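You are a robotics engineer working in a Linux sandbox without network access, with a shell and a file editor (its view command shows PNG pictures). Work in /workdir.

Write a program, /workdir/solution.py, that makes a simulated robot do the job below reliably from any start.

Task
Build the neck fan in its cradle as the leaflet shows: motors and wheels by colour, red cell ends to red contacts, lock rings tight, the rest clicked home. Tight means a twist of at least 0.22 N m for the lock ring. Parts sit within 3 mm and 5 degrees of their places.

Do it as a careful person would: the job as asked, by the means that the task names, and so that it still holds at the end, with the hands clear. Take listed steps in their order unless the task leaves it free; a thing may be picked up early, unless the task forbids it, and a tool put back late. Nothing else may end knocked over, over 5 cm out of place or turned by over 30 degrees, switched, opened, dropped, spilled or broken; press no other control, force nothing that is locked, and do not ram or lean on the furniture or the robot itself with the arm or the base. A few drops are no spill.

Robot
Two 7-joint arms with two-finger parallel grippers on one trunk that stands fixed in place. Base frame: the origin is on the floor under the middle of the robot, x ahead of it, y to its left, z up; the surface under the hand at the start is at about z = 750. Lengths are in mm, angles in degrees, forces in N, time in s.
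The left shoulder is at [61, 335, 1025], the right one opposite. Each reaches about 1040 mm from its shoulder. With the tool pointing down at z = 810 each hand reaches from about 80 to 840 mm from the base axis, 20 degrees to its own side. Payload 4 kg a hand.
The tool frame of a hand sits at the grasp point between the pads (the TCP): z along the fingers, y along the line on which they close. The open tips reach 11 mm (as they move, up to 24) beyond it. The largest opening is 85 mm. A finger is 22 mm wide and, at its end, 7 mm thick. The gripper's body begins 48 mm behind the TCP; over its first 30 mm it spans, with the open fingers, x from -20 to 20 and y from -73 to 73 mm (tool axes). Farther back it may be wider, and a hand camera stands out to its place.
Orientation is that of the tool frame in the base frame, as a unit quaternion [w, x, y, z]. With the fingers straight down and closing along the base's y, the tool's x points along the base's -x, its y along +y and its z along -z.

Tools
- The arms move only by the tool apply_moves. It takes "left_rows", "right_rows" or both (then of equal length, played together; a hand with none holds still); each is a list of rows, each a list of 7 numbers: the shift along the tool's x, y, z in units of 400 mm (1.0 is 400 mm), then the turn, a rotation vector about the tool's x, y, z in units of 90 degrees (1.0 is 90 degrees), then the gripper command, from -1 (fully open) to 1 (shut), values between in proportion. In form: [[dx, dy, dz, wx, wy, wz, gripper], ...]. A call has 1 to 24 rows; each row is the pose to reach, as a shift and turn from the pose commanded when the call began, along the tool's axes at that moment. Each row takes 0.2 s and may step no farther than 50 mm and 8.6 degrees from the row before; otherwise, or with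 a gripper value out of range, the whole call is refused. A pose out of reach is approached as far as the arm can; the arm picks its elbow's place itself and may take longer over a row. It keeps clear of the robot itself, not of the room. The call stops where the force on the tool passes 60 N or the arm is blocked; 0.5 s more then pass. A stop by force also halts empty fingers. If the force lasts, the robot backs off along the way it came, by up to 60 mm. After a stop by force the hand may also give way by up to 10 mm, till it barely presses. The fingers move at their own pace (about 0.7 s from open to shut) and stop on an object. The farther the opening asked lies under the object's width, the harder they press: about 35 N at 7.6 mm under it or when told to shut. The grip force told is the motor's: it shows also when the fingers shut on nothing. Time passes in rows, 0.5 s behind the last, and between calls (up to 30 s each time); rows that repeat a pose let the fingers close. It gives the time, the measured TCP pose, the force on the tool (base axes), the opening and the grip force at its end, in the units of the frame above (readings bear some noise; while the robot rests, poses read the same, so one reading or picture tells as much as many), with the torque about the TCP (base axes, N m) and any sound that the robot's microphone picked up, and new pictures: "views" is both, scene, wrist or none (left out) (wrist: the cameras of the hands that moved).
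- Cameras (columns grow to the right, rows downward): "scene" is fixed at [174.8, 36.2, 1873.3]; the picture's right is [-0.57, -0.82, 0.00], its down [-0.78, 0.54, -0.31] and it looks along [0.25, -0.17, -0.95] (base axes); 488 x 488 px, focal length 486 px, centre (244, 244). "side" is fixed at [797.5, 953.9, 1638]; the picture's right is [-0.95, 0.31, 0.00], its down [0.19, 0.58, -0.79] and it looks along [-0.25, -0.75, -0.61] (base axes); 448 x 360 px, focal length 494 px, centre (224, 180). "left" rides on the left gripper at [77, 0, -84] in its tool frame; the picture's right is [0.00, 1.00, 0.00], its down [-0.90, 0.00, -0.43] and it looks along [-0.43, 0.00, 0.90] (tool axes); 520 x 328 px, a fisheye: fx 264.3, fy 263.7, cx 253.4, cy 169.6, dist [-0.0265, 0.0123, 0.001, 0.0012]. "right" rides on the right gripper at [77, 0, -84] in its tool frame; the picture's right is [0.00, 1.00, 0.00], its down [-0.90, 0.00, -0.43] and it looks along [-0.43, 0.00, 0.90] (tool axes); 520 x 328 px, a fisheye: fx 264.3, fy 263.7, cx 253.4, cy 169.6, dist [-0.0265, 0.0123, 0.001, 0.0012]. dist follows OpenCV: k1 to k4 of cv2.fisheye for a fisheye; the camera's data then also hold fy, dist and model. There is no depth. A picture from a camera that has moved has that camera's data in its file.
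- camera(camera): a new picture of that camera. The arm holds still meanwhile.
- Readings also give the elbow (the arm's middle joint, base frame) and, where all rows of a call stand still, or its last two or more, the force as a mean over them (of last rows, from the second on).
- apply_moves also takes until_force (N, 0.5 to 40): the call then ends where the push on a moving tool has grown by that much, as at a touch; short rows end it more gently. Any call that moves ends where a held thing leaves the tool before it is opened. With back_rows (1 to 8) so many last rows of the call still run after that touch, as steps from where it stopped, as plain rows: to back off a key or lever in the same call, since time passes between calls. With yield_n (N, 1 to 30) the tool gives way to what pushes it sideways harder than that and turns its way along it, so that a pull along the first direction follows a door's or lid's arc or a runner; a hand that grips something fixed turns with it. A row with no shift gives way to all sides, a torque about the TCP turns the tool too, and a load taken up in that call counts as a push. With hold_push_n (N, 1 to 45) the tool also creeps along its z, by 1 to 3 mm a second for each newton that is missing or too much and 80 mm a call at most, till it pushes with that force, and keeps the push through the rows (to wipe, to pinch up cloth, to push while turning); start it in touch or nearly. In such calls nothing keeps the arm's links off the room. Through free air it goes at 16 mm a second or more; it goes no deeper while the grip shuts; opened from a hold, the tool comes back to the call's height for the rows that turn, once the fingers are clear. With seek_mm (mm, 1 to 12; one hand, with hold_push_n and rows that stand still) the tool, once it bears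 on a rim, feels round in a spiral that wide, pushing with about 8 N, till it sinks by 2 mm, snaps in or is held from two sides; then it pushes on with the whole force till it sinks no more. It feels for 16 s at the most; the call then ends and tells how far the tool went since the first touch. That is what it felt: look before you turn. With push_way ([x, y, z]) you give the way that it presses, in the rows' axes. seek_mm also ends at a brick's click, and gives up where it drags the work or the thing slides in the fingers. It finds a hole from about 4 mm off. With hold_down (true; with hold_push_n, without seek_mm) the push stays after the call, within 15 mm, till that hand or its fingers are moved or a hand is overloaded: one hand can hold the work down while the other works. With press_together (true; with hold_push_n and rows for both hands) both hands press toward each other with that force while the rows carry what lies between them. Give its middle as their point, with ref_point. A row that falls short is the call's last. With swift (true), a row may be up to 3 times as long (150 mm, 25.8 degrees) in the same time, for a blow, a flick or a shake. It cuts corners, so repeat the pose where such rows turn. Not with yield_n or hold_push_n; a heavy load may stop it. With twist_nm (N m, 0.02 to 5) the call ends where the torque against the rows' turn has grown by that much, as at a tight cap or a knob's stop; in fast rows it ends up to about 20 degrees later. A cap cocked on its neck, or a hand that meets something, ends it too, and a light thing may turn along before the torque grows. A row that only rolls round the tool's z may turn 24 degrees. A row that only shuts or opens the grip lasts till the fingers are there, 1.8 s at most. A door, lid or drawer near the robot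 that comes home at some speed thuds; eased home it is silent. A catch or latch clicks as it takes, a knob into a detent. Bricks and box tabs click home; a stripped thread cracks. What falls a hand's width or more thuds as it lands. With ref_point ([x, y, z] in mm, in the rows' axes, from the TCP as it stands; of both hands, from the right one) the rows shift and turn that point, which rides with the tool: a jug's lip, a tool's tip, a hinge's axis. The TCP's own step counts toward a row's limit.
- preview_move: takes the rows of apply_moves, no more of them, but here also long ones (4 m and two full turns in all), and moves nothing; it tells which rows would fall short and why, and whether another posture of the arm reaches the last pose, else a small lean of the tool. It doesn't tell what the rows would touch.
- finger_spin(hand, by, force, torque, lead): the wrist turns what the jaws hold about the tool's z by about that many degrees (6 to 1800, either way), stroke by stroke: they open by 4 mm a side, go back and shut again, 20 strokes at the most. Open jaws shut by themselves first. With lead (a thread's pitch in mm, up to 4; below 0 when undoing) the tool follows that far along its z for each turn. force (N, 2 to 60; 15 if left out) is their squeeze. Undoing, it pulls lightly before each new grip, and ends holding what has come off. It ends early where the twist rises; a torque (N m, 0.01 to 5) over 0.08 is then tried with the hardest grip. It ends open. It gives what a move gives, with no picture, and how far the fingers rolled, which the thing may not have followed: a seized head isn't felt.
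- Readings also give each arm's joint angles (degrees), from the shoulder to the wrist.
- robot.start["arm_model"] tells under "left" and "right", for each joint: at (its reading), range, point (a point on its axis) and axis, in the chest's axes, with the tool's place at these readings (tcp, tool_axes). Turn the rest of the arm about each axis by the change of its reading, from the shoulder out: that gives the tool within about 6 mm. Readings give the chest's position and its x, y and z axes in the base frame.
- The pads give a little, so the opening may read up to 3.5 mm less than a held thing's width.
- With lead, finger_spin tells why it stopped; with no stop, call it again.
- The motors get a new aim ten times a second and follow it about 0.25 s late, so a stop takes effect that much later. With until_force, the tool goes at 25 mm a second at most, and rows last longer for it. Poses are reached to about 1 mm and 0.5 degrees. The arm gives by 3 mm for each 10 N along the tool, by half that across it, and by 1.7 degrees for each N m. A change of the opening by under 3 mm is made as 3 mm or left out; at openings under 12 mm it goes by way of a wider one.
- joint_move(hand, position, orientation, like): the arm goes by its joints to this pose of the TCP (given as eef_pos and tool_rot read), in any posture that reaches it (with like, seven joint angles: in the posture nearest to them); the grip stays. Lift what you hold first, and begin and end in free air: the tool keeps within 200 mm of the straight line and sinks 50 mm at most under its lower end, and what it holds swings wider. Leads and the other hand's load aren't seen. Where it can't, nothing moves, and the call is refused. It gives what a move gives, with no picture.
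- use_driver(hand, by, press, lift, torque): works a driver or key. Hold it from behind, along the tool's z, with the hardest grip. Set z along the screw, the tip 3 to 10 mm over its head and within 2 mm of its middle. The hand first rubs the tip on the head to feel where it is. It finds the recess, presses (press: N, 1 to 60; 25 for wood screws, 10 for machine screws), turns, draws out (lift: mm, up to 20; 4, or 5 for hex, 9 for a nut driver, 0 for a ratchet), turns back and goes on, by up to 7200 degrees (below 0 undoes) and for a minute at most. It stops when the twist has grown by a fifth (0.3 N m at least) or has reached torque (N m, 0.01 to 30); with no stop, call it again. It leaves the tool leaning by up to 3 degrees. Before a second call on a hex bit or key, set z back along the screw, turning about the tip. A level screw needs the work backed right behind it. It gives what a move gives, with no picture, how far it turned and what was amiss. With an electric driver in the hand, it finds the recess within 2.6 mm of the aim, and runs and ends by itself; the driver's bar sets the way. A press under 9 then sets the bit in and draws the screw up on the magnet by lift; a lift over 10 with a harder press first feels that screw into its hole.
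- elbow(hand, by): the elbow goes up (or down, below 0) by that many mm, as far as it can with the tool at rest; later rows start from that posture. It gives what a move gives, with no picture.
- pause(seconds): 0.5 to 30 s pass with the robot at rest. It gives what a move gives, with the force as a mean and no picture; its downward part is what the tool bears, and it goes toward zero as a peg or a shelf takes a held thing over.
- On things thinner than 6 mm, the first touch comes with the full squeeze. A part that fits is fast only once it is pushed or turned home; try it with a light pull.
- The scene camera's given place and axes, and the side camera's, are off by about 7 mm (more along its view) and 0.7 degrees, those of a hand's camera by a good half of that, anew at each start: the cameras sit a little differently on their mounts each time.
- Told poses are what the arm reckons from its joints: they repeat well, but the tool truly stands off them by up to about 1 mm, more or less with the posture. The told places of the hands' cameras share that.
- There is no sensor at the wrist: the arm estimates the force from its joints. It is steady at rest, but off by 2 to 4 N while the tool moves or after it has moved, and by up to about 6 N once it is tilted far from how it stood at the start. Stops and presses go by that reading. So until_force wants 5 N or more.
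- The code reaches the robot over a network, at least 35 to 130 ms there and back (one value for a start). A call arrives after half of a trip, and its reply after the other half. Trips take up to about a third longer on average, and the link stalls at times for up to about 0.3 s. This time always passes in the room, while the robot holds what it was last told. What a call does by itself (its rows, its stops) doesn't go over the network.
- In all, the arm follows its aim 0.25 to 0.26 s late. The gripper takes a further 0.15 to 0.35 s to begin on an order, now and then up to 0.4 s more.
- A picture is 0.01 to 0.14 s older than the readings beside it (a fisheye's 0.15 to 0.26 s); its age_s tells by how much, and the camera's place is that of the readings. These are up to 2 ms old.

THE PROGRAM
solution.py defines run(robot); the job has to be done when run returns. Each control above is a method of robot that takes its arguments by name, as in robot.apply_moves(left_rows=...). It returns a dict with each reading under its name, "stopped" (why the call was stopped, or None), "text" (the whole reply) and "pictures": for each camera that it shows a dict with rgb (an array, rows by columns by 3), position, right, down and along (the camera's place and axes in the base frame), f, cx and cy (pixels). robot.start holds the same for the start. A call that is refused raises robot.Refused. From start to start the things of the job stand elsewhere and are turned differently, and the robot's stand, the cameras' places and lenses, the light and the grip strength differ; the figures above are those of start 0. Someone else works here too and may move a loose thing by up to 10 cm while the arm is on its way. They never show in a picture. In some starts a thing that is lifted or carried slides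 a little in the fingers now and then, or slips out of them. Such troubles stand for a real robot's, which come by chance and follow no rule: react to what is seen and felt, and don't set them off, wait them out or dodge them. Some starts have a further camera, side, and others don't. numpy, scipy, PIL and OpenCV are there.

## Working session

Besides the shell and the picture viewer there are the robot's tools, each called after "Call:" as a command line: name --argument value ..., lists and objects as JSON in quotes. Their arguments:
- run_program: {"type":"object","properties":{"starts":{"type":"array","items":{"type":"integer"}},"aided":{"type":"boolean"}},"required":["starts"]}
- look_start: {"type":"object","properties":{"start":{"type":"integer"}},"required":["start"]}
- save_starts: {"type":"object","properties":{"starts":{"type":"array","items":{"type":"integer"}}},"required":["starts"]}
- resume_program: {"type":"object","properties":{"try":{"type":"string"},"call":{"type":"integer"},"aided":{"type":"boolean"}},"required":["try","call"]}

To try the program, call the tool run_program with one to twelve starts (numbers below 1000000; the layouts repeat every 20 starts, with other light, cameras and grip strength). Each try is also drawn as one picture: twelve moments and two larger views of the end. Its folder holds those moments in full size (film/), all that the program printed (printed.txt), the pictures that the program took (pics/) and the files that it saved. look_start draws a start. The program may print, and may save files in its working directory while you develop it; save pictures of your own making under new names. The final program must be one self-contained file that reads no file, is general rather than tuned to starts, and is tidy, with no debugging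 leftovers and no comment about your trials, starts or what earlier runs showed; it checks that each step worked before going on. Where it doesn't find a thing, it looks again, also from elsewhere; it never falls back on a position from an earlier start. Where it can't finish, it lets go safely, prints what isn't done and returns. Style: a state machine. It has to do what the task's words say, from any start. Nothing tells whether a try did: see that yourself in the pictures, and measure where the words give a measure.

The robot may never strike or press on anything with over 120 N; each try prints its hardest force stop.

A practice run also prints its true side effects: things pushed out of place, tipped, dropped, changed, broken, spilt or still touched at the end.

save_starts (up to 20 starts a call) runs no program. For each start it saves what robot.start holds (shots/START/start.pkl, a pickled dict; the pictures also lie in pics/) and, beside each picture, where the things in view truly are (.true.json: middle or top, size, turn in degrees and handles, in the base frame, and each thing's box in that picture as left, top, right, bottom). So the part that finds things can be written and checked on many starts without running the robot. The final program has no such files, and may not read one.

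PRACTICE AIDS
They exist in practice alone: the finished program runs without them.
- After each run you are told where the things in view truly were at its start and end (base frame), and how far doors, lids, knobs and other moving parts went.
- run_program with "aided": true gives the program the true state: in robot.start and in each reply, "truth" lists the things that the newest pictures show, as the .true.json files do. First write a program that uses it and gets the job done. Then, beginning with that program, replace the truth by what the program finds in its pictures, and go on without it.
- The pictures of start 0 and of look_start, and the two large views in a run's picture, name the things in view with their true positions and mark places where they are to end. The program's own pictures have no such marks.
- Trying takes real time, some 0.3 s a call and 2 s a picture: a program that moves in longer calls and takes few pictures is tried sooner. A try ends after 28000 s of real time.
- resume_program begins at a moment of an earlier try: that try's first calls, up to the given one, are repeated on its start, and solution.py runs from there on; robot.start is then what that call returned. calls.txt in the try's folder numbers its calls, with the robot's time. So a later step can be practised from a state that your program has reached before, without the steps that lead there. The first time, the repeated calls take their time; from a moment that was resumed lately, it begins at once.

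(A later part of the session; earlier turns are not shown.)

```bash
cd /workdir; cat src/d_arm.py src/e_plan.py
```

```text
# ---------------------------------------------------------------- moving

FULL_OPENING = 85.0
WRIST_LENGTH = 309.5
WRIST_RANGE = (258.0, 710.0)    # from the shoulder
STIFFNESS = 2.0                 # N per mm that the hand is sent into what it touches
TOUCH_FORCE = 7.0


class Dropped(Exception):
    """The held part has left the fingers."""


class Link:
    """The robot's controls, its newest readings and the count of clicks that it has heard."""

    def __init__(self, robot):
        self.robot, self.readings, self.clicks = robot, robot.start, 0

    def call(self, control, **arguments):
        reply = getattr(self.robot, control)(**arguments)
        if "left_eef_pos" in reply:
            self.readings = reply
        for sounds in re.findall(r"^heard:(.*)$", reply["text"], re.MULTILINE):
            self.clicks += sounds.count("snap") + sounds.count("click") - sounds.count("pop")
        if "left the tool" in (reply["stopped"] or ""):
            raise Dropped
        return reply


class Arm:
    def __init__(self, link, side):
        self.link, self.side = link, side
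        self.sign = 1 if side == "left" else -1
        self.shoulder = np.array([60.0, 330.0 * self.sign, 1025.0])
        self.mount = CAMERA_IN_HAND
        self.band = None        # the band's pose as this arm reckons it
        self.gap = FULL_OPENING
        self.free_force = np.zeros(3)

    def reading(self, name):
        return np.array(self.link.readings[f"{self.side}_{name}"], float)

    @property
    def pose(self):
        tool_axes = Rotation.from_quat(np.roll(self.reading("tool_rot"), -1)).as_matrix()
        return Pose(self.reading("eef_pos"), tool_axes @ TOOL_IN_HAND)

    @property
    def opening(self):
        return float(self.reading("opening"))

    @property
    def load(self):
        return self.reading("contact_force") - self.free_force

    def bearing(self, point):
        return math.degrees(math.atan2(point[1] - self.shoulder[1], point[0] - self.shoulder[0]))

    def twist(self, pose):
        """The hand's turn against the arm: 180 in mid range, the last joint's limits near 0 and 360."""
        return (pose.yaw - self.bearing(pose.at)) % 360

    def stretch(self, pose):
        return np.linalg.norm(pose(WRIST_LENGTH * UP) - self.shoulder)

    def leaning(self, pose):
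        """The pose, leant as little as brings the wrist into the arm's range."""
        wrist = pose(WRIST_LENGTH * UP) - self.shoulder
        out = math.hypot(wrist[0], wrist[1])
        near, far = (math.sqrt(max(limit ** 2 - wrist[2] ** 2, 0)) for limit in WRIST_RANGE)
        lean = math.degrees(math.asin(np.clip((np.clip(out, near, far) - out) / WRIST_LENGTH, -0.7, 0.7)))
        return Pose(pose.at, turn(*(lean * np.cross(UP, wrist) / out)) @ pose.axes)

    def play(self, poses, **options):
        """One call of rows. They are reckoned from the measured pose, which makes up for its lag."""
        start, grip = self.pose.inverse, 1 - 2 * self.gap / FULL_OPENING
        rows = [[*map(float, TOOL_IN_HAND @ step.at / 400), *map(float, TOOL_IN_HAND @ rotation_vector(step.axes) / 90),
                 grip] for step in (start @ pose for pose in poses)]
        return self.link.call("apply_moves", **{f"{self.side}_rows": rows}, views="none", **options)

    def move(self, target, hold=0, **options):
        """Goes straight to a pose, turning the way that keeps the last joint in range. True if it was stopped."""
        while True:
            start = self.pose
            twist = 180 - self.sign * self.reading("joint angles")[6]
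            yaws = np.array([self.bearing(start.at) + twist, self.bearing(target.at) + self.twist(target)])
            yaws[0] += wrap(start.yaw - yaws[0])
            tilts = [rotation_vector(pose.axes @ turn(z=-pose.yaw)) for pose in (start, target)]
            angle = abs(yaws[1] - yaws[0]) + np.linalg.norm(tilts[1] - tilts[0])
            count = math.ceil(max(np.linalg.norm(target.at - start.at) / 42, angle / 8, 1))
            poses = [Pose(start.at + share * (target.at - start.at),
                          turn(*(tilts[0] + share * (tilts[1] - tilts[0]))) @ turn(z=yaws[0] + share * (yaws[1] - yaws[0])))
                     for share in np.arange(1, min(count, 20) + 1) / count]
            if self.play(poses + poses[-1:] * hold, **options)["stopped"]:
                return True
            if count <= 20:
                return False

    def shift(self, shift, **options):
        return self.move(self.pose.shifted(shift), **options)

    def set_gap(self, gap):
        if gap != self.gap:
            self.gap = gap
            self.play([self.pose])

    def look(self):
        return View(self, self.link.call("camera", camera=self.side)["pictures"][self.side])

    def lower(self, target):
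        """Goes down to a pose. True if it bears on something before it is there."""
        for _ in range(5):
            self.free_force = self.reading("contact_force")
            if not self.move(target, until_force=TOUCH_FORCE):
                return False
            height = self.pose.at[2]
            self.shift(-2.0 * UP)
            if height - self.pose.at[2] < 0.7:
                self.shift(1.5 * UP)
                return True
        return False

    def descend(self, target, stages=(9.0, 4.0, 0.0)):
        """Comes down in stages, each of which corrects the drift of the one before."""
        return any(self.lower(target.shifted(above * UP)) for above in stages
                   if target.at[2] + above < self.pose.at[2] - 1 or not above)

    def press(self, force):
        """Pushes down until a click is heard or the force is reached, giving way sideways."""
        clicks = self.link.clicks
        for _ in range(12):
            if self.load[2] > force or self.link.clicks > clicks:
                break
            self.shift(np.append(np.clip(0.12 * self.load[:2], -0.8, 0.8), -2.5))
        self.ease()

    def ease(self):
        """Takes the push off without lifting."""
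        for _ in range(3):
            if self.load[2] < 4:
                break
            self.shift(min(self.load[2] - 2, 20) / (STIFFNESS + 0.3) * UP)

    def seek(self, radius, force):
        """Feels round on a rim until the hand sinks, then pushes."""
        self.play([self.pose] * 3, hold_push_n=force, seek_mm=radius)
        self.ease()

    def stir(self, radius):
        """Rubs round in a widening spiral with a light push."""
        start = self.pose
        radii = np.append(np.minimum(np.arange(1, 19) * 0.6, radius), (radius / 2, 0))
        angles = np.arange(len(radii)) * np.pi / 4
        self.play([start.shifted((r * np.cos(a), r * np.sin(a), -1.5)) for r, a in zip(radii, angles)])


# ---------------------------------------------------------------- planning

HAND_OUTLINE = np.array([(x, side * y, 70) for x, y in ((-100, 30), (-20, 73), (20, 73), (62, 30)) for side in (-1, 1)])
FINGER_HALF_WIDTH = 11.0
APPROACH_PLAY = 14.0
RELAY_COST = 40.0


@dataclass(eq=False)
class Move:
    """A way to bring a part to its seat, or to a free place on the table if `seat` is None."""
    cost: float
    arm: Arm
    part: Part
    grasp_yaw: float        # of the hand against the part
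    goal: Pose              # of the part; in the band's frame if it goes to a seat
    seat: Seat = None


class Room:
    """Where the table is bare, and where big things such as the leaflet stand on it."""
    STEP = 6.0

    def __init__(self, views, band):
        tops = [TopView(view, WORK_AREA, self.STEP) for view in views]
        self.places = tops[0].places
        self.bare = np.max([np.nan_to_num(top.layer("table", TABLE_Z)) for top in tops], axis=0) > 0.5
        local = band.inverse(np.dstack([self.places, np.zeros(self.bare.shape)]))
        covered = ~self.bare & ~within(PLATE.size, local[..., 0], local[..., 1], 15)
        big = cv2.morphologyEx(covered.astype(np.uint8), cv2.MORPH_OPEN, np.ones((12, 12), np.uint8))
        self.clearance = self.spread(big == 0) - self.spread(big > 0)

    def spread(self, mask):
        return self.STEP * cv2.distanceTransform(mask.astype(np.uint8), cv2.DIST_L2, 5)

    def crowding(self, hand):
        """Grows as the hand comes near to a big thing or over it."""
        cells = ((hand(HAND_OUTLINE)[:, :2] - self.places[0, 0]) / self.STEP).round().astype(int)
        rows, columns = np.clip(cells, 0, np.array(self.bare.shape) - 1).T
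        return np.sum(np.maximum(20 - self.clearance[rows, columns], 0)) / 15

    def free_place(self, arms):
        """The place in reach of both arms that has most bare table round it, and how much that is."""
        room = self.spread(self.bare)
        for arm in arms:
            away = np.linalg.norm(self.places - arm.shoulder[:2], axis=2)
            room[(away < 290) | (away > 640)] = 0
        return self.places.reshape(-1, 2)[room.argmax()], room.max()


def grasp_pose(arm, kind, pose, grasp_yaw):
    """The hand's pose for gripping a part."""
    height = kind.grip_z + finger_reach(kind.width)
    hand = arm.leaning(Pose.of(*pose(height * UP), pose.yaw + grasp_yaw))
    corner = FINGER_HALF_WIDTH * abs(hand.axes[2, 0])
    return Pose(pose((kind.grip_z + corner) * UP) + finger_reach(kind.width) * hand.axes[:, 2], hand.axes)


def in_hand(hand, pose, grasp_yaw):
    """The part's pose in the hand once the fingers have centred and squared it."""
    x, _, z = hand.inverse(pose.at)
    up = hand.axes.T @ pose.axes[:, 2]
    return held_pose((x, 0.0, z, math.degrees(math.atan2(up[0], up[2]))), grasp_yaw)


def held_pose(values, grasp_yaw):
    return Pose.of(*values[:3], pitch=values[3]) @ Pose.of(yaw=-grasp_yaw)


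def posture_cost(arm, hand, room):
    twist = arm.twist(hand)
    outward = (180 - twist) * arm.sign      # turning this way swings the elbow out to the side
    if not -135 < outward < (135 if arm.side == "left" else 108) or arm.stretch(hand) > WRIST_RANGE[1] + 8:
        return math.inf
    across = -arm.sign * hand.at[1]         # toward the other hand's place of rest
    if across > 260:
        return math.inf
    return ((outward / 80) ** 4 + (outward / 120) ** 2 + 2 * ramp(arm.stretch(hand), 620, 720)
            + 4 * ramp(across, 140, 260) + room.crowding(hand))


def grasp_cost(arm, part, hand, room, others):
    lean_x, lean_y = np.degrees(hand.axes[2, :2])
    if math.hypot(lean_x, lean_y) > 9:
        return math.inf
    inner = part.kind.width / 2
    fingers = hand(at_height(grid((-13, 0, 13), np.outer((-1, 1), inner + np.array([4, 11, 18])).ravel()), 0.0))
    obstacles = [(other.pose, other.kind.body.hull[:, :2].max(axis=0) if other.kind.period else
                  other.kind.body.hull[:, 0].max()) for other in others if other is not part]
    clutter = sum(within(size, *pose.inverse(fingers)[:, :2].T, margin).sum()
                  for pose, size in obstacles + [(arm.band, PLATE.size)] for margin in (2, 8))
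    return posture_cost(arm, hand, room) + (lean_x / 3) ** 2 + (lean_y / 1.5) ** 2 + clutter


def turns_of(kind):
    """The turns of a part about its upright axis that leave it as it is."""
    return np.arange(0.0, 360.0, kind.period or 15.0)


def grasps(arm, part, room, others):
    """Cost, turn against the part and the part's pose in the hand, for each way of gripping it."""
    found = []
    for grasp_yaw in (0.0, 180.0) if part.kind.period else turns_of(part.kind):
        hand = grasp_pose(arm, part.kind, part.pose, grasp_yaw)
        cost = grasp_cost(arm, part, hand, room, others)
        if cost < math.inf:
            found.append((cost, grasp_yaw, in_hand(hand, part.pose, grasp_yaw)))
    return sorted(found, key=lambda grasp: grasp[0])[:2]


def best_move(arms, part, seat, room, others):
    """The easiest way for one arm to bring a part to its seat; None if there is none."""
    moves = []
    for arm in arms:
        for (cost, grasp_yaw, held), yaw in itertools.product(grasps(arm, part, room, others), turns_of(part.kind)):
            goal = seat.pose @ Pose.of(yaw=yaw)
            hand = arm.band @ goal @ held.inverse
            outlook = distance((hand @ arm.mount).at, arm.band.at) / 100
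            moves.append(Move(cost + posture_cost(arm, hand, room) + outlook, arm, part, grasp_yaw, goal, seat))
    return min((move for move in moves if move.cost < math.inf), key=lambda move: move.cost, default=None)


def best_relay(arms, part, seat, place, room, others):
    """The easiest way to lay a part down at a place from which it can be brought to its seat."""
    moves = []
    for yaw in np.arange(0.0, 360.0, 20.0):
        goal = Pose.of(*place, TABLE_Z, yaw)
        onward = best_move(arms, replace(part, pose=goal), seat, room, [])
        for arm in arms if onward else ():
            for cost, grasp_yaw, held in grasps(arm, part, room, others):
                cost += posture_cost(arm, goal @ held.inverse, room) + onward.cost
                moves.append(Move(cost, arm, part, grasp_yaw, goal))
    return min((move for move in moves if move.cost < math.inf), key=lambda move: move.cost, default=None)
```

```bash
cd /workdir; cat src/f_machine.py
```

```text
# ---------------------------------------------------------------- the state machine

TRAVEL_Z = 850.0
LOOK_OUT_Z = 1010.0
SURVEY_Z = 1040.0
RING_TORQUE = 0.45      # N m; twice what counts as tight
RING_PITCH = 2.5
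GOOD_FIT = 0.3
MOST_TRIES = 8


class State(Enum):
    LOCATE = auto()
    SURVEY = auto()
    PLAN = auto()
    INSPECT = auto()
    SEARCH = auto()
    GRASP = auto()
    CARRY = auto()
    SET_DOWN = auto()
    ALIGN = auto()
    INSERT = auto()
    SCREW = auto()
    CHECK = auto()
    TAKE_OUT = auto()
    FINISH = auto()
    DONE = auto()


class Builder:
    """Each state is a method of the same name that returns the next state."""

    def __init__(self, robot):
        self.link = Link(robot)
        self.arms = [Arm(self.link, side) for side in ("left", "right")]
        self.steps = [list(step) for step in STEPS]
        self.filled, self.parts, self.parked = [], [], set()
        self.room = self.move = self.held = None
        self.calibrated = False
        self.tries = self.surveys = 0

    def run(self):
        state = State.LOCATE
        while state is not State.DONE:
            try:
                state = getattr(self, state.name.lower())()
            except Dropped:
                state = self.after_drop(state)
            except self.link.robot.Refused as refusal:
                print(f"A move was refused: {refusal}")
                state = State.DONE if state is State.FINISH else State.FINISH
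        missing = [str(seat) for step in self.steps for seat in step]
        print("Not done: " + ", ".join(missing) if missing else "The neck fan is built.")

    # -- getting about

    def travel(self, arm, target, height=TRAVEL_Z, hold=0):
        """Goes up, across and down to a pose; beside the leaflet it keeps to the robot's side of it."""
        front = arm.band.at[0] + 80
        start = arm.pose
        height = max(height, min(start.at[2], target.at[2]))
        stops = [Pose(np.array([min(pose.at[0], front), pose.at[1], max(pose.at[2], height)]), pose.axes)
                 for pose in (start, target)]
        if start.at[2] < height - 3:
            arm.shift((height - start.at[2]) * UP)
        if distance(start.at, target.at) > 130:
            for stop, end in zip(stops, (start, target)):
                if distance(stop.at, end.at) > 15:
                    arm.move(stop)
        if target.at[2] < height - 3:
            arm.move(target.shifted((height - target.at[2]) * UP))
        arm.move(target, hold)

    def park(self, arm):
        if arm not in self.parked:
            side = arm.band.at[1] + (540 if arm.side == "left" else -430)
            place = (340.0, arm.sign * max(arm.sign * side, 330.0), LOOK_OUT_Z)
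            self.travel(arm, Pose.of(*place, arm.bearing(place) + 180), TRAVEL_Z + 40)
            self.parked.add(arm)

    def take_up(self, arm):
        """Makes this the working arm and gets the other out of its way."""
        for other in self.arms:
            if other is not arm:
                self.park(other)
        self.parked.discard(arm)

    def look_from(self, arm, hand):
        self.travel(arm, arm.leaning(hand), hold=2)
        return arm.look()

    def look_over(self, arm, point):
        """A picture of a wide patch of the table round a point."""
        self.take_up(arm)
        arm.gap = FULL_OPENING
        return self.look_from(arm, Pose.of(point[0], point[1], LOOK_OUT_Z + 30, arm.bearing(point) + 180))

    # -- measuring

    def fit_mount(self, arm, views, body, reaches):
        """Fits the band's pose and the seat of the arm's camera together."""
        def poses(values):
            return (Pose.of(*values[:2], PLATE_Z, values[2]),
                    Pose(CAMERA_IN_HAND.at + values[3:6], CAMERA_IN_HAND.axes @ turn(*values[6:])))

        def place(view, values):
            band, mount = poses(values)
            return (view.hand @ mount).inverse @ band

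        guess = [*arm.band.at[:2], arm.band.yaw, *(arm.mount.at - CAMERA_IN_HAND.at),
                 *rotation_vector(CAMERA_IN_HAND.axes.T @ arm.mount.axes)]
        values, quality = fit_edges(views, body, place, guess, [8, 8, 3, 3, 3, 3, 0.4, 0.4, 0.4], reaches)
        arm.band, arm.mount = poses(values)
        return quality

    def calibrate(self, arm, views):
        """Looks at the cradle with the hand turned to several sides."""
        self.fit_mount(arm, views, Body(PLATE), (10, 6, 4))
        views = views[:2]
        for twist in (180, 135, 95, 225, 262):
            centre = arm.band((0.0, 0.0, 0.0))
            views.append(self.look_from(arm, Pose.of(*centre[:2], PLATE_Z + 125, arm.bearing(centre) + twist)))
            self.fit_mount(arm, views, Body(*CRADLE), (7, 4, 3))
        return self.fit_mount(arm, views, Body(*CRADLE, *BAND), (3, 2, 2))

    def fit_part(self, part, views):
        """Refines the pose of a part that lies on the table; a cell may also lie on its rest, or half on it."""
        def place(view, values):
            return view.camera.inverse @ Pose.of(*values)

        def fit(z, loose):
            spread = [4, 4, 3 * loose, 6 if part.kind.period else 0.01, 5 * loose]
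            guess = [*part.pose.at[:2], z, part.pose.yaw, 0.0]
            values, quality = fit_edges(views, part.kind.body, place, guess, spread, (7, 4, 3, 2, 2))
            return Pose.of(*values), quality - 0.08 * loose

        lies = [(TABLE_Z, 0.002)]
        if part.kind is CELL:
            lies = lies + [(REST_Z, 0.002), (REST_Z, 1.0)] if len(views) > 1 else [((TABLE_Z + REST_Z) / 2, 0.002)]
        return max((fit(*lie) for lie in lies), key=lambda fit: fit[1])

    def fit_held(self, view):
        """Measures the part in the hand, where it may have slid since it was gripped."""
        move = self.move

        def place(view, values):
            return view.arm.mount.inverse @ held_pose(values, move.grasp_yaw)

        def fit(guess, spread, reaches):
            return fit_edges([view], move.part.kind.body, place, guess, spread, reaches)

        known = np.array([*self.held.at, (self.held @ Pose.of(yaw=move.grasp_yaw)).pitch])
        firm = fit(known, (1.0, 0.5, 0.05, 0.1), (3, 2, 2))
        slid = max((fit(known + (x, 0, z, 0), (2.5, 0.4, 2.5, 4), (5, 3, 2, 2))
                    for x, z in ((0, 0), (0, -4), (0, -8), (-4, 0), (4, 0), (-4, -4), (4, -4))), key=lambda fit: fit[1])
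        values, quality = slid if slid[1] > firm[1] + 0.05 else firm
        return held_pose(values, move.grasp_yaw), quality

    def fit_band(self, arm, view):
        """Measures the band near the seat in hand, as it has some play in its cradle."""
        def place(view, values):
            return view.camera.inverse @ Pose.of(*values[:2], PLATE_Z, values[2])

        solids = BAND + [solid for seat in self.filled for solid in seat.solids]
        body = Body(*solids, *(replace(solid, shows="") for solid in CRADLE))
        values, quality = fit_edges([view], body, place, [*arm.band.at[:2], arm.band.yaw], (1.5, 1.5, 0.15), (4, 3, 2, 2))
        return Pose.of(*values[:2], PLATE_Z, values[2]) if quality > GOOD_FIT else arm.band

    def loose_parts(self, view, centre, radius):
        """The parts that a picture shows round a point, outside the cradle and the leaflet."""
        area = (max(centre[0] - radius, WORK_AREA[0]), min(centre[0] + radius, WORK_AREA[1]),
                centre[1] - radius, centre[1] + radius)
        return [part for part in spot_parts(view, area)
                if not within(PLATE.size, *view.arm.band.inverse(part.pose.at)[:2])]

    def note_parts(self, sightings):
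        """Keeps the best sightings of each kind, as many as there are seats left for it."""
        seats = [seat for step in self.steps for seat in step]
        sightings = distinct(sightings)
        self.parts = [part for kind in KINDS for part in
                      [part for part in sightings if part.kind is kind][:sum(seat.kind is kind for seat in seats)]]

    # -- the states

    def locate(self):
        """Finds the cradle, in the first pictures or else in new ones."""
        def views():
            yield from (View(arm, self.link.readings["pictures"][arm.side]) for arm in self.arms)
            for x, arm in itertools.product((480.0, 600.0, 360.0), self.arms):
                arm.move(Pose.of(x, 200.0 * arm.sign, SURVEY_Z + 50, 180), hold=2)
                yield arm.look()

        for view in views():
            for _, pose in TopView(view, WORK_AREA, 4.0).match(BAND_PROBES, 360.0, PLATE_Z, 0.6)[:1]:
                for arm in self.arms:
                    arm.band = pose
                return State.SURVEY
        print("The cradle is not to be seen.")
        return State.DONE

    def survey(self):
        """Looks over the whole table; a later survey does so from other places."""
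        if self.surveys == 4:
            return State.FINISH
        offset = (0.0, 45.0, -40.0, 20.0)[self.surveys]
        self.surveys += 1
        views = []
        for arm in self.arms:
            self.take_up(arm)
            arm.gap = FULL_OPENING
            stops = [(x - abs(offset) / 2, arm.band.at[1] + arm.sign * (y - offset), SURVEY_Z, 180, pitch)
                     for y, order in ((390, 1), (130, -1)) for x, pitch in ((370, 0), (500, 0), (600, 15))[::order]]
            seen = [self.look_from(arm, Pose.of(*stop)) for stop in stops]
            views += seen
            if not self.calibrated and self.calibrate(arm, [seen[4], seen[3], seen[5]]) < GOOD_FIT:
                return State.SURVEY
        self.calibrated = True
        self.room = Room(views, self.arms[0].band)
        self.note_parts([part for view in views for part in self.loose_parts(view, view.hand.at, 300)])
        return State.PLAN

    def plan(self):
        """Chooses part, arm and grip for a seat of the first step that isn't done."""
        if not self.steps or self.tries >= MOST_TRIES:
            return State.FINISH
        self.tries += 1
        seats = self.steps[0]
        moves = {(seat, part): best_move(self.arms, part, seat, self.room, self.parts)
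                 for seat in seats for part in self.parts if part.kind is seat.kind}
        costs = {match: move.cost if move else RELAY_COST for match, move in moves.items()}
        choices = [choice for choice in itertools.combinations(moves, len(seats))
                   if all(len(set(column)) == len(seats) for column in zip(*choice))]
        if not choices:
            return State.SURVEY
        seat, part = min(min(choices, key=lambda choice: sum(map(costs.get, choice))), key=costs.get)
        self.move = moves[seat, part] or self.plan_relay(part, seat)
        return State.INSPECT if self.move else State.FINISH

    def plan_relay(self, part, seat):
        """For a part that no arm can both reach and seat: a way to lay it down between the arms."""
        arm = min(self.arms, key=lambda arm: distance(arm.shoulder, part.pose.at))
        between = (340.0, 0.0)
        place, _ = Room([self.look_over(arm, between)], arm.band).free_place(self.arms)
        return best_relay(self.arms, part, seat, place, self.room, self.parts)

    def inspect(self):
        """Looks at the part from close by, and again from just over it."""
        move = self.move
        arm, part = move.arm, move.part
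        self.take_up(arm)
        arm.gap = FULL_OPENING
        over = Pose.of(*part.pose.at[:2], TRAVEL_Z, part.pose.yaw + move.grasp_yaw)
        view = self.look_from(arm, over @ Pose.of(x=40, y=55 * np.sign(over.inverse(arm.shoulder)[1])))
        sightings = [seen for seen in distinct(self.loose_parts(view, part.pose.at, 110)) if seen.kind is part.kind]
        if not sightings:
            return State.SEARCH
        seen = min(sightings, key=lambda seen: distance(seen.pose.at, part.pose.at))
        turned = wrap(seen.pose.yaw - part.pose.yaw, part.kind.period) if part.kind.period else 0.0
        moved = distance(seen.pose.at, part.pose.at)
        part.pose = Pose.of(*seen.pose.at, part.pose.yaw + turned)
        part.pose, _ = self.fit_part(part, [view])
        if moved > 20 or abs(turned) > 20:
            return State.PLAN

        arm.gap = part.kind.width + APPROACH_PLAY
        hover = part.kind.body.height - part.kind.grip_z + 14
        arm.move(grasp_pose(arm, part.kind, part.pose, move.grasp_yaw).shifted(hover * UP), hold=3)
        close = arm.look()
        pose, quality = self.fit_part(part, [close])
        if quality < GOOD_FIT or distance(pose.at, part.pose.at) > 4:
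            return State.SEARCH
        part.pose, _ = self.fit_part(part, [view, close])
        return State.GRASP

    def search(self):
        """Looks from higher up for a part that isn't where it was."""
        part = self.move.part
        self.parts.remove(part)
        for seen in distinct(self.loose_parts(self.look_over(self.move.arm, part.pose.at), part.pose.at, 230)):
            known = any(distance(seen.pose.at, other.pose.at) < 25 for other in self.parts)
            if seen.kind is part.kind and seen.score > 0.6 and not known:
                self.parts.append(seen)
                return State.PLAN
        return State.SURVEY

    def grasp(self):
        move = self.move
        arm, part = move.arm, move.part
        hand = grasp_pose(arm, part.kind, part.pose, move.grasp_yaw)
        if arm.descend(hand, stages=(6.0, 0.0)):
            arm.shift(1.5 * UP)
        if arm.pose.at[2] < hand.at[2] + 4:
            arm.set_gap(0.0)
            if -3.5 < arm.opening - part.kind.width < 2.5:
                self.held = in_hand(arm.pose, part.pose, move.grasp_yaw)
                return State.CARRY
            arm.set_gap(part.kind.width + APPROACH_PLAY)
        return State.INSPECT if self.count_try() else State.FINISH

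    def count_try(self):
        self.tries += 1
        return self.tries < MOST_TRIES

    def carry(self):
        """Brings the part over its goal, no higher than it takes to clear the band."""
        move = self.move
        goal = move.arm.band @ move.goal if move.seat else move.goal
        highest = max(solid.top for solid in BAND + [solid for seat in self.filled for solid in seat.solids])
        over = goal.shifted((PLATE_Z + highest + 14 - goal.at[2]) * UP) @ self.held.inverse
        self.travel(move.arm, over, over.at[2], hold=3)
        return State.ALIGN if move.seat else State.SET_DOWN

    def set_down(self):
        move = self.move
        move.arm.lower((move.goal @ self.held.inverse).shifted(-3 * UP))
        move.part.pose = move.goal
        self.let_go(APPROACH_PLAY)
        return State.PLAN

    def let_go(self, play):
        self.move.arm.set_gap(self.move.part.kind.width + play)
        self.held = None

    def align(self):
        """Measures the held part and its seat in one picture."""
        arm = self.move.arm
        view = arm.look()
        self.held, _ = self.fit_held(view)
        view.hide((view.hand @ self.held)(self.move.part.kind.body.hull))
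        arm.band = self.fit_band(arm, view)
        return State.INSERT

    def insert(self):
        """Lowers the part into its seat and pushes it home."""
        move = self.move
        arm, kind = move.arm, move.part.kind
        home = arm.band @ move.goal @ self.held.inverse
        self.link.clicks = 0
        touched = arm.descend(home.shifted((kind.rim + 2) * UP))
        if kind is CELL:
            self.lay_in(arm, home)
        elif not touched:
            arm.lower(home.shifted(-5 * UP))
        if kind not in (RED_WHEEL, BLUE_WHEEL, CELL):   # pressed in the grip, these would wedge
            if arm.pose.at[2] - home.at[2] > kind.rests + 1.8:
                arm.seek(4, 10)
            if kind.push and self.link.clicks < 1:
                arm.press(kind.push)
        if kind is RING:
            return State.SCREW
        self.let_go(kind.play)
        return State.CHECK

    def lay_in(self, arm, home):
        """Tries a cell at several places between its contacts. The fingers stay over the tray's walls."""
        for along in (0.0, 1.2, -1.2, 2.4, -2.4, 3.6, -3.6):
            aim = home @ Pose.of(x=along)
            if along:
                arm.move(aim.shifted((arm.pose.at[2] + 3 - aim.at[2]) * UP), hold=1)
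            arm.lower(aim.shifted(4 * UP))
            if arm.pose.at[2] - home.at[2] < CELL.rests + 2:
                return

    def screw(self):
        """Turns the lock ring down until the twist rises."""
        move = self.move
        arm = move.arm
        upright = Pose.of(*(arm.band @ move.goal).at[:2], arm.pose.at[2], arm.pose.yaw)
        if np.degrees(np.linalg.norm(arm.pose.axes[:2, 2])) > 1.5:
            self.let_go(RING.play)
            arm.move(upright)
        self.held = None
        for _ in range(2):
            reply = self.link.call("finger_spin", hand=arm.side, by=900, torque=RING_TORQUE, lead=RING_PITCH)
            if "twist" in reply["text"]:
                self.link.clicks = 1
                break
        arm.gap = 0.0
        self.let_go(RING.play)
        return State.CHECK

    def check(self):
        """Feels the part's height with the fingertips, and presses it home if it hasn't clicked yet."""
        move = self.move
        arm, kind = move.arm, move.part.kind
        home = self.link.clicks >= 1
        if kind.feel_gap is not None:
            top = (arm.band @ move.goal)((kind.body.height + finger_reach(kind.feel_gap)) * UP)
            top = Pose.of(*top, arm.pose.yaw)

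            def excess():
                arm.lower(top.shifted(-4 * UP))
                return arm.pose.at[2] - top.at[2]

            arm.shift((top.at[2] + 16 - arm.pose.at[2]) * UP)
            arm.set_gap(kind.feel_gap)
            arm.move(top.shifted(11 * UP))
            proud = excess()
            for radius in (3.5, 4.5, 5.5) if kind is not RING else ():
                if proud > kind.rests + 1.5:
                    arm.stir(radius)
                    arm.move(top.shifted((proud + 2) * UP))
                    proud = excess()
            if kind.push and self.link.clicks < 1 and proud < kind.rests + 1.5:
                arm.press(kind.push + 4)
                proud = arm.pose.at[2] - top.at[2]
            home = abs(proud) < 1.8 and (self.link.clicks >= 1 or kind is GRILLE or (kind.push and proud < 0.2))
        arm.shift((TRAVEL_Z + 10 - arm.pose.at[2]) * UP)
        if not home:
            return State.TAKE_OUT if self.count_try() else State.FINISH
        self.filled.append(move.seat)
        self.parts.remove(move.part)
        self.steps = [rest for step in self.steps if (rest := [seat for seat in step if seat is not move.seat])]
        self.tries = 0
        return State.PLAN

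    def take_out(self):
        """Grips a part again that hasn't gone home, to set it in anew."""
        return State.FINISH

    def after_drop(self, state):
        """Picks up the thread after the part has left the fingers."""
        move = self.move
        self.let_go(move.part.kind.play)
        if state is State.INSERT:
            return State.CHECK
        move.part.pose = Pose.of(*move.arm.pose.at[:2], TABLE_Z, move.part.pose.yaw)
        return State.SEARCH

    def finish(self):
        """Lays down what is still held and takes both hands away."""
        if self.held is not None:
            self.move.arm.lower(self.move.arm.pose.shifted(-90 * UP))
            self.let_go(self.move.part.kind.play)
        for arm in sorted(self.arms, key=lambda arm: arm.pose.at[2]):
            self.park(arm)
        return State.DONE


def run(robot):
    Builder(robot).run()
```

```bash
cd /workdir; cat dev.py exp.py res.sh build.sh summ.py tr.sh calls.py rp.py; ls runs; cat runs/024*/solution.py
```

```text
"""dev wrapper: logs states, fits and truth to trace.txt / log.pkl (keeps the tool reply short)"""
import sys,pickle,time,traceback,importlib,numpy as np
sys.path.insert(0,'/workdir')
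import main as M
NM={'red wheel':'red blower wheel','blue wheel':'blue blower wheel','cell':'battery cell'}
OUT=[];LOG=[];ST={'truth':[],'t0':time.time()}
def say(*a): OUT.append(' '.join(str(np.round(x,2).tolist()) if isinstance(x,(np.ndarray,np.floating)) else (f'{x:.2f}' if isinstance(x,float) else str(x)) for x in a))
def things(r):
    t=r.get('truth'); return (t['things'] if isinstance(t,dict) else t) or []
def near(name,p):
    c=[t for t in ST['truth'] if t['name']==NM.get(name,name)]
    if not c: return ''
    t=min(c,key=lambda t:np.linalg.norm(np.array(t['centre'])-p)); return f"TRUE {t['centre']} y{t['yaw']} t{t['tilt']} z{t['foot_top_z']}"
def hook(cls,name,after):
    f=getattr(cls,name)
    def g(s,*a,**k):
        r=f(s,*a,**k); after(s,r,*a,**k); return r
    setattr(cls,name,g)
def pp(p): return np.array([*p.at,p.yaw,p.pitch])
def snapshot(kw):
    b=ST['b']; arm=[a for a in b.arms if a.side==kw['camera']]
    if not arm: return None
    arm=arm[0]; P=lambda p:None if p is None else (p.at.copy(),p.axes.copy()); m=b.move
    return dict(state=ST['snap'][-1][0],mount=P(arm.mount),band=P(arm.band),held=P(b.held),kind=m and m.part.kind.name,pose=m and P(m.part.pose),gy=m and m.grasp_yaw,goal=m and P(m.goal),filled=[str(x) for x in b.filled],truth=ST['truth'])
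import io,os,json
class Pk(pickle.Pickler):
    def persistent_id(s,o):
        if isinstance(o,M.Kind): return ('kind',o.name)
        if isinstance(o,M.Seat): return ('seat',str(o))
        if isinstance(o,M.Link): return ('link',0)
        if isinstance(o,M.View): return ('view',0)
def load_state(b,blob):
    class U(pickle.Unpickler):
        def persistent_load(s,p):
            if p[0]=='kind': return [k for k in M.KINDS if k.name==p[1]][0]
            if p[0]=='seat': return [x for st in M.STEPS for x in st if str(x)==p[1]][0]
            return b.link if p[0]=='link' else None
    d=U(io.BytesIO(blob)).load()
    for a in d['arms']:
        fresh=M.Arm(b.link,a.side).__dict__; a.__dict__={**fresh,**a.__dict__}
    b.__dict__.update(d)
def save_state(b,n):
    f=io.BytesIO(); Pk(f).dump(b.__dict__); ST['states'][len(LOG)+ST['base'],n]=f.getvalue()
def install(robot):
    call=M.Link.call
    def logged(s,control,**kw):
        try: r=getattr(s.robot,control)(**kw)
        except Exception as e: say('   EXC',control,e); raise
        if 'left_eef_pos' in r and things(r) is not None: pass
        if things(r): ST['truth']=things(r)
        LOG.append((control,kw,r,r if 'left_eef_pos' in r else s.readings,snapshot(kw) if control=='camera' else None))
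        ex=[l[:110] for l in r['text'].split('\n') if l.startswith(('heard','stopped','fingers rolled','the left tool','the right tool')) or 'reach' in l]
        ex=[l for l in ex if 'as much as was asked' not in l and 'force on the tool changed' not in l]
        if ex: say('     #%d'%(len(LOG)+ST['base']),*ex)
        class R:
            pass
        rr=R(); setattr(rr,control,lambda **k:r); real=s.robot; s.robot=rr
        try: return call(s,control,**kw)
        finally: s.robot=real
    M.Link.call=logged
    B=M.Builder
    for st in M.State:
        n=st.name.lower()
        if hasattr(B,n):
            def mk(n,f):
                def g(s):
                    say(f"{n} #{len(LOG)+ST['base']} t={s.link.readings['time_s']:.0f}"); ST['snap'].append((n,len(LOG))); save_state(s,n)
                    r=f(s)
                    if n=='plan' and r is M.State.INSPECT:
                        m=s.move; say('== ',m.seat or 'RELAY '+m.part.kind.name,m.arm.side,'cost',float(m.cost),'from',pp(m.part.pose)[:4].round(),'gy',m.grasp_yaw,'goal',pp(m.goal).round())
                    if n=='survey': say('  parts',' | '.join(f"{p.kind.name} {p.pose.at[0]:.0f},{p.pose.at[1]:.0f} {p.score:.2f}" for p in s.parts))
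                    if n=='grasp': say('  opening',s.move.arm.opening,'held',pp(s.held) if s.held else None)
                    return r
                return g
            setattr(B,n,mk(n,getattr(B,n)))
    ST['snap']=[]
    hook(B,'calibrate',lambda s,r,arm,v:say('  calib',arm.side,'q',r,'band',pp(arm.band)[[0,1,3]],'mount',arm.mount.at-M.CAMERA_IN_HAND.at,M.rotation_vector(M.CAMERA_IN_HAND.axes.T@arm.mount.axes)))
    hook(B,'fit_part',lambda s,r,p,v:say('  fit',len(v),pp(r[0]),'q',r[1],near(p.kind.name,r[0].at) if len(v)==2 or r[1]<.3 else ''))
    def fh(s,r,v):
        k=s.move.part.kind; c=(0,0,k.body.height/2+.2); e=(v.hand@s.held)(c); t=[t for t in ST['truth'] if t['name']==NM.get(k.name,k.name)]
        t=min(t,key=lambda t:np.linalg.norm(t['centre']-e)) if t else None
        say('  held fit moved',r[0](c)-s.held(c),'q',r[1],*(('TRUE moved',(v.hand.axes.T@(t['centre']-e)).round(1),'tilt',t['tilt']) if t else ()))
    hook(B,'fit_held',fh)
    hook(B,'fit_band',lambda s,r,arm,v:say('  band',pp(r)[[0,1,3]],'same' if r is arm.band else ''))
    def rel(arm):
        b=ST['b']; m=b.move
        if not m or not m.seat or ST['snap'][-1][0] not in('insert','check','take_out','screw'): return arm.pose.at
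        g=arm.band@m.goal
        if b.held is not None: return (arm.pose@b.held).at-g.at
        return arm.pose.at-g((m.part.kind.body.height+M.finger_reach(arm.gap))*M.UP)
    hook(M.Arm,'lower',lambda s,r,t:say('    touch',rel(s)) if r else None)
    hook(M.Arm,'descend',lambda s,r,t,**k:say('    descended err',s.pose.at-t.at))
    ease=M.Arm.ease
    def e2(s): say('    pushed',rel(s),'load',s.load,'clicks',s.link.clicks); ease(s)
    M.Arm.ease=e2
    hook(M.Arm,'stir',lambda s,r,*a:say('    stir',*a))
    hook(M.Arm,'seek',lambda s,r,*a:say('    seek done'))
def run(robot,resume=None):
    importlib.reload(M); OUT.clear(); LOG.clear(); install(robot); b=ST['b']=M.Builder(robot); c0=time.process_time(); ST['states']={}; ST['base']=0
    if things(robot.start): ST['truth']=things(robot.start)
    if resume:
        d,call,name=resume; ST['base']=call
        load_state(b,pickle.load(open(f'/workdir/runs/{d}/states.pkl','rb'))[call,name])
        M.Builder.locate=lambda s:M.State[name.upper()]
    try: b.run()
    except Exception: say(traceback.format_exc()); print(traceback.format_exc()[-600:])
    finally:
        say('cpu',time.process_time()-c0)
        open('trace.txt','w').write('\n'.join(OUT)+'\n'); pickle.dump((robot.start,LOG),open('log.pkl','wb')); pickle.dump(ST['states'],open('states.pkl','wb'))
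"""experiment harness: exp.run(robot, resume, fn) with a loaded Builder"""
import sys; sys.path.insert(0,'/workdir')
import importlib,dev,numpy as np
importlib.reload(dev)
def run(robot,resume,fn):
    def patched(orig):
        def inst(r):
            orig(r); dev.M.Builder.run=lambda b:(dev.ST['snap'].append(('exp',0)),fn(b,dev.M,dev.say))
        return inst
    dev.install=patched(dev.install); dev.run(robot,resume)
def truth(b,name,side='left'):
    b.link.call('camera',camera='scene'); return [(t['centre'],t['yaw'],t['tilt'],t['foot_top_z']) for t in dev.ST['truth'] if t['name']==name]
#!/bin/sh
# res.sh [run call state] : writes the dev solution.py
cd /workdir; ./build.sh
if [ -n "$1" ]; then d=$(basename runs/$1_*); printf 'import sys\nsys.path.insert(0,"/workdir")\nimport importlib,dev\nimportlib.reload(dev)\ndef run(robot): dev.run(robot,("%s",%s,"%s"))\n' $d $2 $3 > solution.py
else printf 'import sys\nsys.path.insert(0,"/workdir")\nimport importlib,dev\nimportlib.reload(dev)\ndef run(robot): dev.run(robot)\n' > solution.py; fi
#!/bin/sh
cd /workdir && cat src/[a-z]_*.py > main.py
"""summ.py run... : only the unusual lines of traces"""
import sys,glob,re,json
for n in sys.argv[1:]:
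    for d in sorted(glob.glob(f'/workdir/runs/{n}_*')):
        try: T=open(d+'/trace.txt').read().split('\n')
        except FileNotFoundError: print(d,'no trace'); continue
        print('##',d.split('/')[-1],open(d+'/printed.txt').read().strip()[:90].replace('\n',' '),T[-2])
        head=None; nsur=0; last=None
        for l in T:
            if l.startswith('=='): head=re.sub(r'\.0\b','',l[4:].split(' gy')[0]); continue
            show=None
            if l.startswith('survey'): nsur+=1; show=l if nsur>1 else None
            elif re.match(r'(?!locate|plan|inspect|grasp|carry|align|insert|check|screw|finish|cpu)[a-zA-Z]',l): show=l
            elif l.startswith('  calib') and float(l.split()[3])<.6: show=l
            elif l.startswith('  fit 2'):
                m=re.match(r'  fit 2 (\[.*?\]) q ([\d.-]+)(?: TRUE (\[.*?\]))?',l); p=json.loads(m[1]); t=json.loads(m[3]) if m[3] else p
                if float(m[2])<.5 or max(abs(p[0]-t[0]),abs(p[1]-t[1]))>1.9: show=l
            elif l.startswith('  held fit'):
                v=[json.loads(x) for x in re.findall(r'\[.*?\]',l)]
                if max(abs(x) for a in v for x in a)>1.5: show=l
            elif 'held None' in l or 'stir' in l or 'EXC' in l or 'same' in l or l.startswith(('  File','   !')): show=l
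            elif l.startswith('     #'):
                m=re.search(r'rolled: ([\d.]+)',l)
                if not(l.endswith('heard: snap') or (m and 600<float(m[1])<800 and 'twist' in l)): show=l
            if 'first touch' in l: show=(last or '')+' SEEK '+re.sub(r'.*first touch: ','',l)[:70]
            if l.startswith('    touch'): last=l
            if show:
                if head: print(' =',head); head=None
                print('    '+show.strip()[:150])
#!/bin/sh
# tr.sh run [from-pattern] : condensed trace
awk -v p="${2:-.}" '$0~p{f=1} f' /workdir/runs/$1_*/trace.txt | grep -v '^  fit 1\|^plan\|^carry\|^align\|^grasp\|descended\|^  band' | cut -c1-170
import sys,pickle,glob
d=glob.glob('/workdir/runs/'+sys.argv[1]+'*')[0]; s,L=pickle.load(open(d+'/log.pkl','rb')); base=int(sys.argv[4]) if len(sys.argv)>4 else 0
for i in range(int(sys.argv[2]),int(sys.argv[3])+1):
    c,kw,r,rd=L[i-1-base][:4]; side='left' if 'left_rows' in kw or 'left' in (kw.get('hand'),kw.get('camera')) else 'right'
    print(i,c[:6],side[0],*[f"{k[:5]}={len(v) if isinstance(v,list) else v}" for k,v in kw.items() if k not in('views','hand','camera')],rd[side+'_eef_pos'],'o',rd[side+'_opening'],'g',rd[side+'_grip_force'],'F',rd[side+'_contact_force'],(r.get('stopped') or '')[:45],*[l for l in r['text'].split('\n') if l.startswith('heard')])
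"""offline helpers: rebuild views from a run's log, draw overlays"""
import sys,pickle,glob,os,numpy as np,cv2
sys.path.insert(0,'/workdir')
import main as M
from main import Pose
np.set_printoptions(precision=2,suppress=True,linewidth=150)
K={k.name:k for k in M.KINDS}
NM={'red wheel':'red blower wheel','blue wheel':'blue blower wheel','cell':'battery cell'}
def load(n):
    d=glob.glob('/workdir/runs/%03d_*'%n); return pickle.load(open(d[0]+'/log.pkl','rb'))
class L:
    def __init__(s,rd): s.readings=rd
def view(LOG,i):
    """i = 1-based call number of a camera call"""
    c,kw,r,rd,st=LOG[i-1]; arm=M.Arm(L(rd),kw['camera']); arm.mount=Pose(*st['mount']); arm.band=Pose(*st['band'])
    v=M.View(arm,r['pictures'][arm.side]); v.st=st; v.rgb=r['pictures'][arm.side]['rgb']
    t=r.get('truth'); v.truth=(t['things'] if isinstance(t,dict) else t) or st['truth']; return v
def cams(LOG,state=None,kind=None):
    return [i+1 for i,e in enumerate(LOG) if e[0]=='camera' and e[4] and (state is None or e[4]['state']==state) and (kind is None or e[4]['kind']==kind)]
def true(v,name,p):
    c=[t for t in v.truth if t['name']==NM.get(name,name)]
    return min(c,key=lambda t:np.linalg.norm(np.array(t['centre'])-p)) if c else None
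def overlay(v,body,poses,size=170,scale=3,label=''):
    cols=[(0,255,255),(255,0,255),(0,0,255)]
    c=v.project(poses[0]((0,0,min(body.height,20)/2))); x0,y0=(c-size/2).round().astype(int)
    im=cv2.warpAffine(np.ascontiguousarray(v.rgb[...,::-1]),np.array([[scale,0,-x0*scale],[0,scale,-y0*scale]],float),(size*scale,size*scale),flags=cv2.INTER_CUBIC)
    for p,col in zip(poses,cols):
        pts,_=body.edges(p.inverse(v.camera.at)); px=v.project(p(pts)); px=px[v.shows(px)]
        for q in (px-(x0,y0))*scale: cv2.circle(im,tuple(q.round().astype(int)),1,col,-1)
    cv2.putText(im,label,(3,14),0,0.5,(0,255,255),1); return im
def sheet(ims,cols,out):
    H=max(i.shape[0] for i in ims);W=max(i.shape[1] for i in ims); S=np.zeros((-(-len(ims)//cols)*H,cols*W,3),np.uint8)
    for k,i in enumerate(ims): S[k//cols*H:k//cols*H+i.shape[0],k%cols*W:k%cols*W+i.shape[1]]=i
    cv2.imwrite('/workdir/v/'+out,S)
def relog(n):
    """replays a run's replies through the present program, to add snapshots"""
    import dev; start,LOG=load(n); it=iter(LOG)
    class R:
        class Refused(Exception): pass
        def __getattr__(s,name): return lambda **k: next(it)[2]
    r=R(); r.start=start; os.chdir(glob.glob('/workdir/runs/%03d_*'%n)[0]); dev.run(r)
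002_start1
003_start0
004_start0
005_start4
006_start4
007_start4
008_start4
009_start4
010_start4
011_start4
012_start19
013_start19
014_start19
015_start19
016_start19
018_start19
019_start2
020_start2
021_start23
021_start25
021_start26
021_start27
021_start28
021_start29
022_start30
022_start31
022_start32
022_start33
022_start34
022_start35
022_start36
022_start37
023_start35
024_start35
import sys; sys.path.insert(0,'/workdir')
import importlib,exp,numpy as np
importlib.reload(exp)
def fn(b,M,say):
    P=M.Pose; L,R=b.arms; UP=M.UP
    J=lambda a:(a.reading('joint angles').round(),a.reading('elbow').round())
    def looks(arm,p):
        arm.gap=85.; y=arm.bearing(p)+180
        for t in (-55,55,0): b.look_from(arm,P.of(p[0],p[1],835,y+t)@P.of(x=0 if t else 60))
    def turn(arm,c,width,d,a,bb,name):
        b.take_up(arm); arm.gap=min(width+16,85); reach=M.finger_reach(width)
        def hand(yaw,pitch):
            h=P.of(*c,yaw,pitch); tip=np.array(c,float)-4*h.axes[:,2]; tip[2]=max(tip[2],752+11*abs(h.axes[2,0])); return P(tip+reach*h.axes[:,2],h.axes)
        g=hand(d+180,-a); b.travel(arm,P.of(c[0],c[1],860,d+180)); arm.move(g.shifted(45*UP),hold=2); t=arm.descend(g,stages=(6,0)); say('grasp',t,*J(arm))
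        arm.set_gap(0.); say(' opening',arm.opening); arm.shift(70*UP); arm.move(P.of(c[0],c[1],860,d+180)); arm.move(P.of(c[0],c[1],860,d))
        r=hand(d,bb); arm.move(r.shifted(60*UP),hold=1); t=arm.lower(r.shifted(-5*UP)); say('release',t,arm.pose.at,*J(arm),exp.truth(b,name))
        arm.set_gap(min(width+20,85)); arm.shift(80*UP); arm.move(P.of(c[0],c[1],860,d)); say(' ->',exp.truth(b,name))
    b.take_up(R); looks(R,(370,-39))
    turn(R,(370,-39,763),50.6,R.bearing((370,-39))+80,52,75,'intake grille')
    b.take_up(L)
    turn(L,(539,322,758),58,105,52,75,'lock ring'); looks(L,(539,340))
    turn(L,(616,249,760),34,88,52,75,'arm cover'); looks(L,(616,260))
    turn(L,(410,483,760),50,109,30,65,'switch board'); looks(L,(410,483))
def run(robot): exp.run(robot,('022_start35',239,'search'),fn)
```

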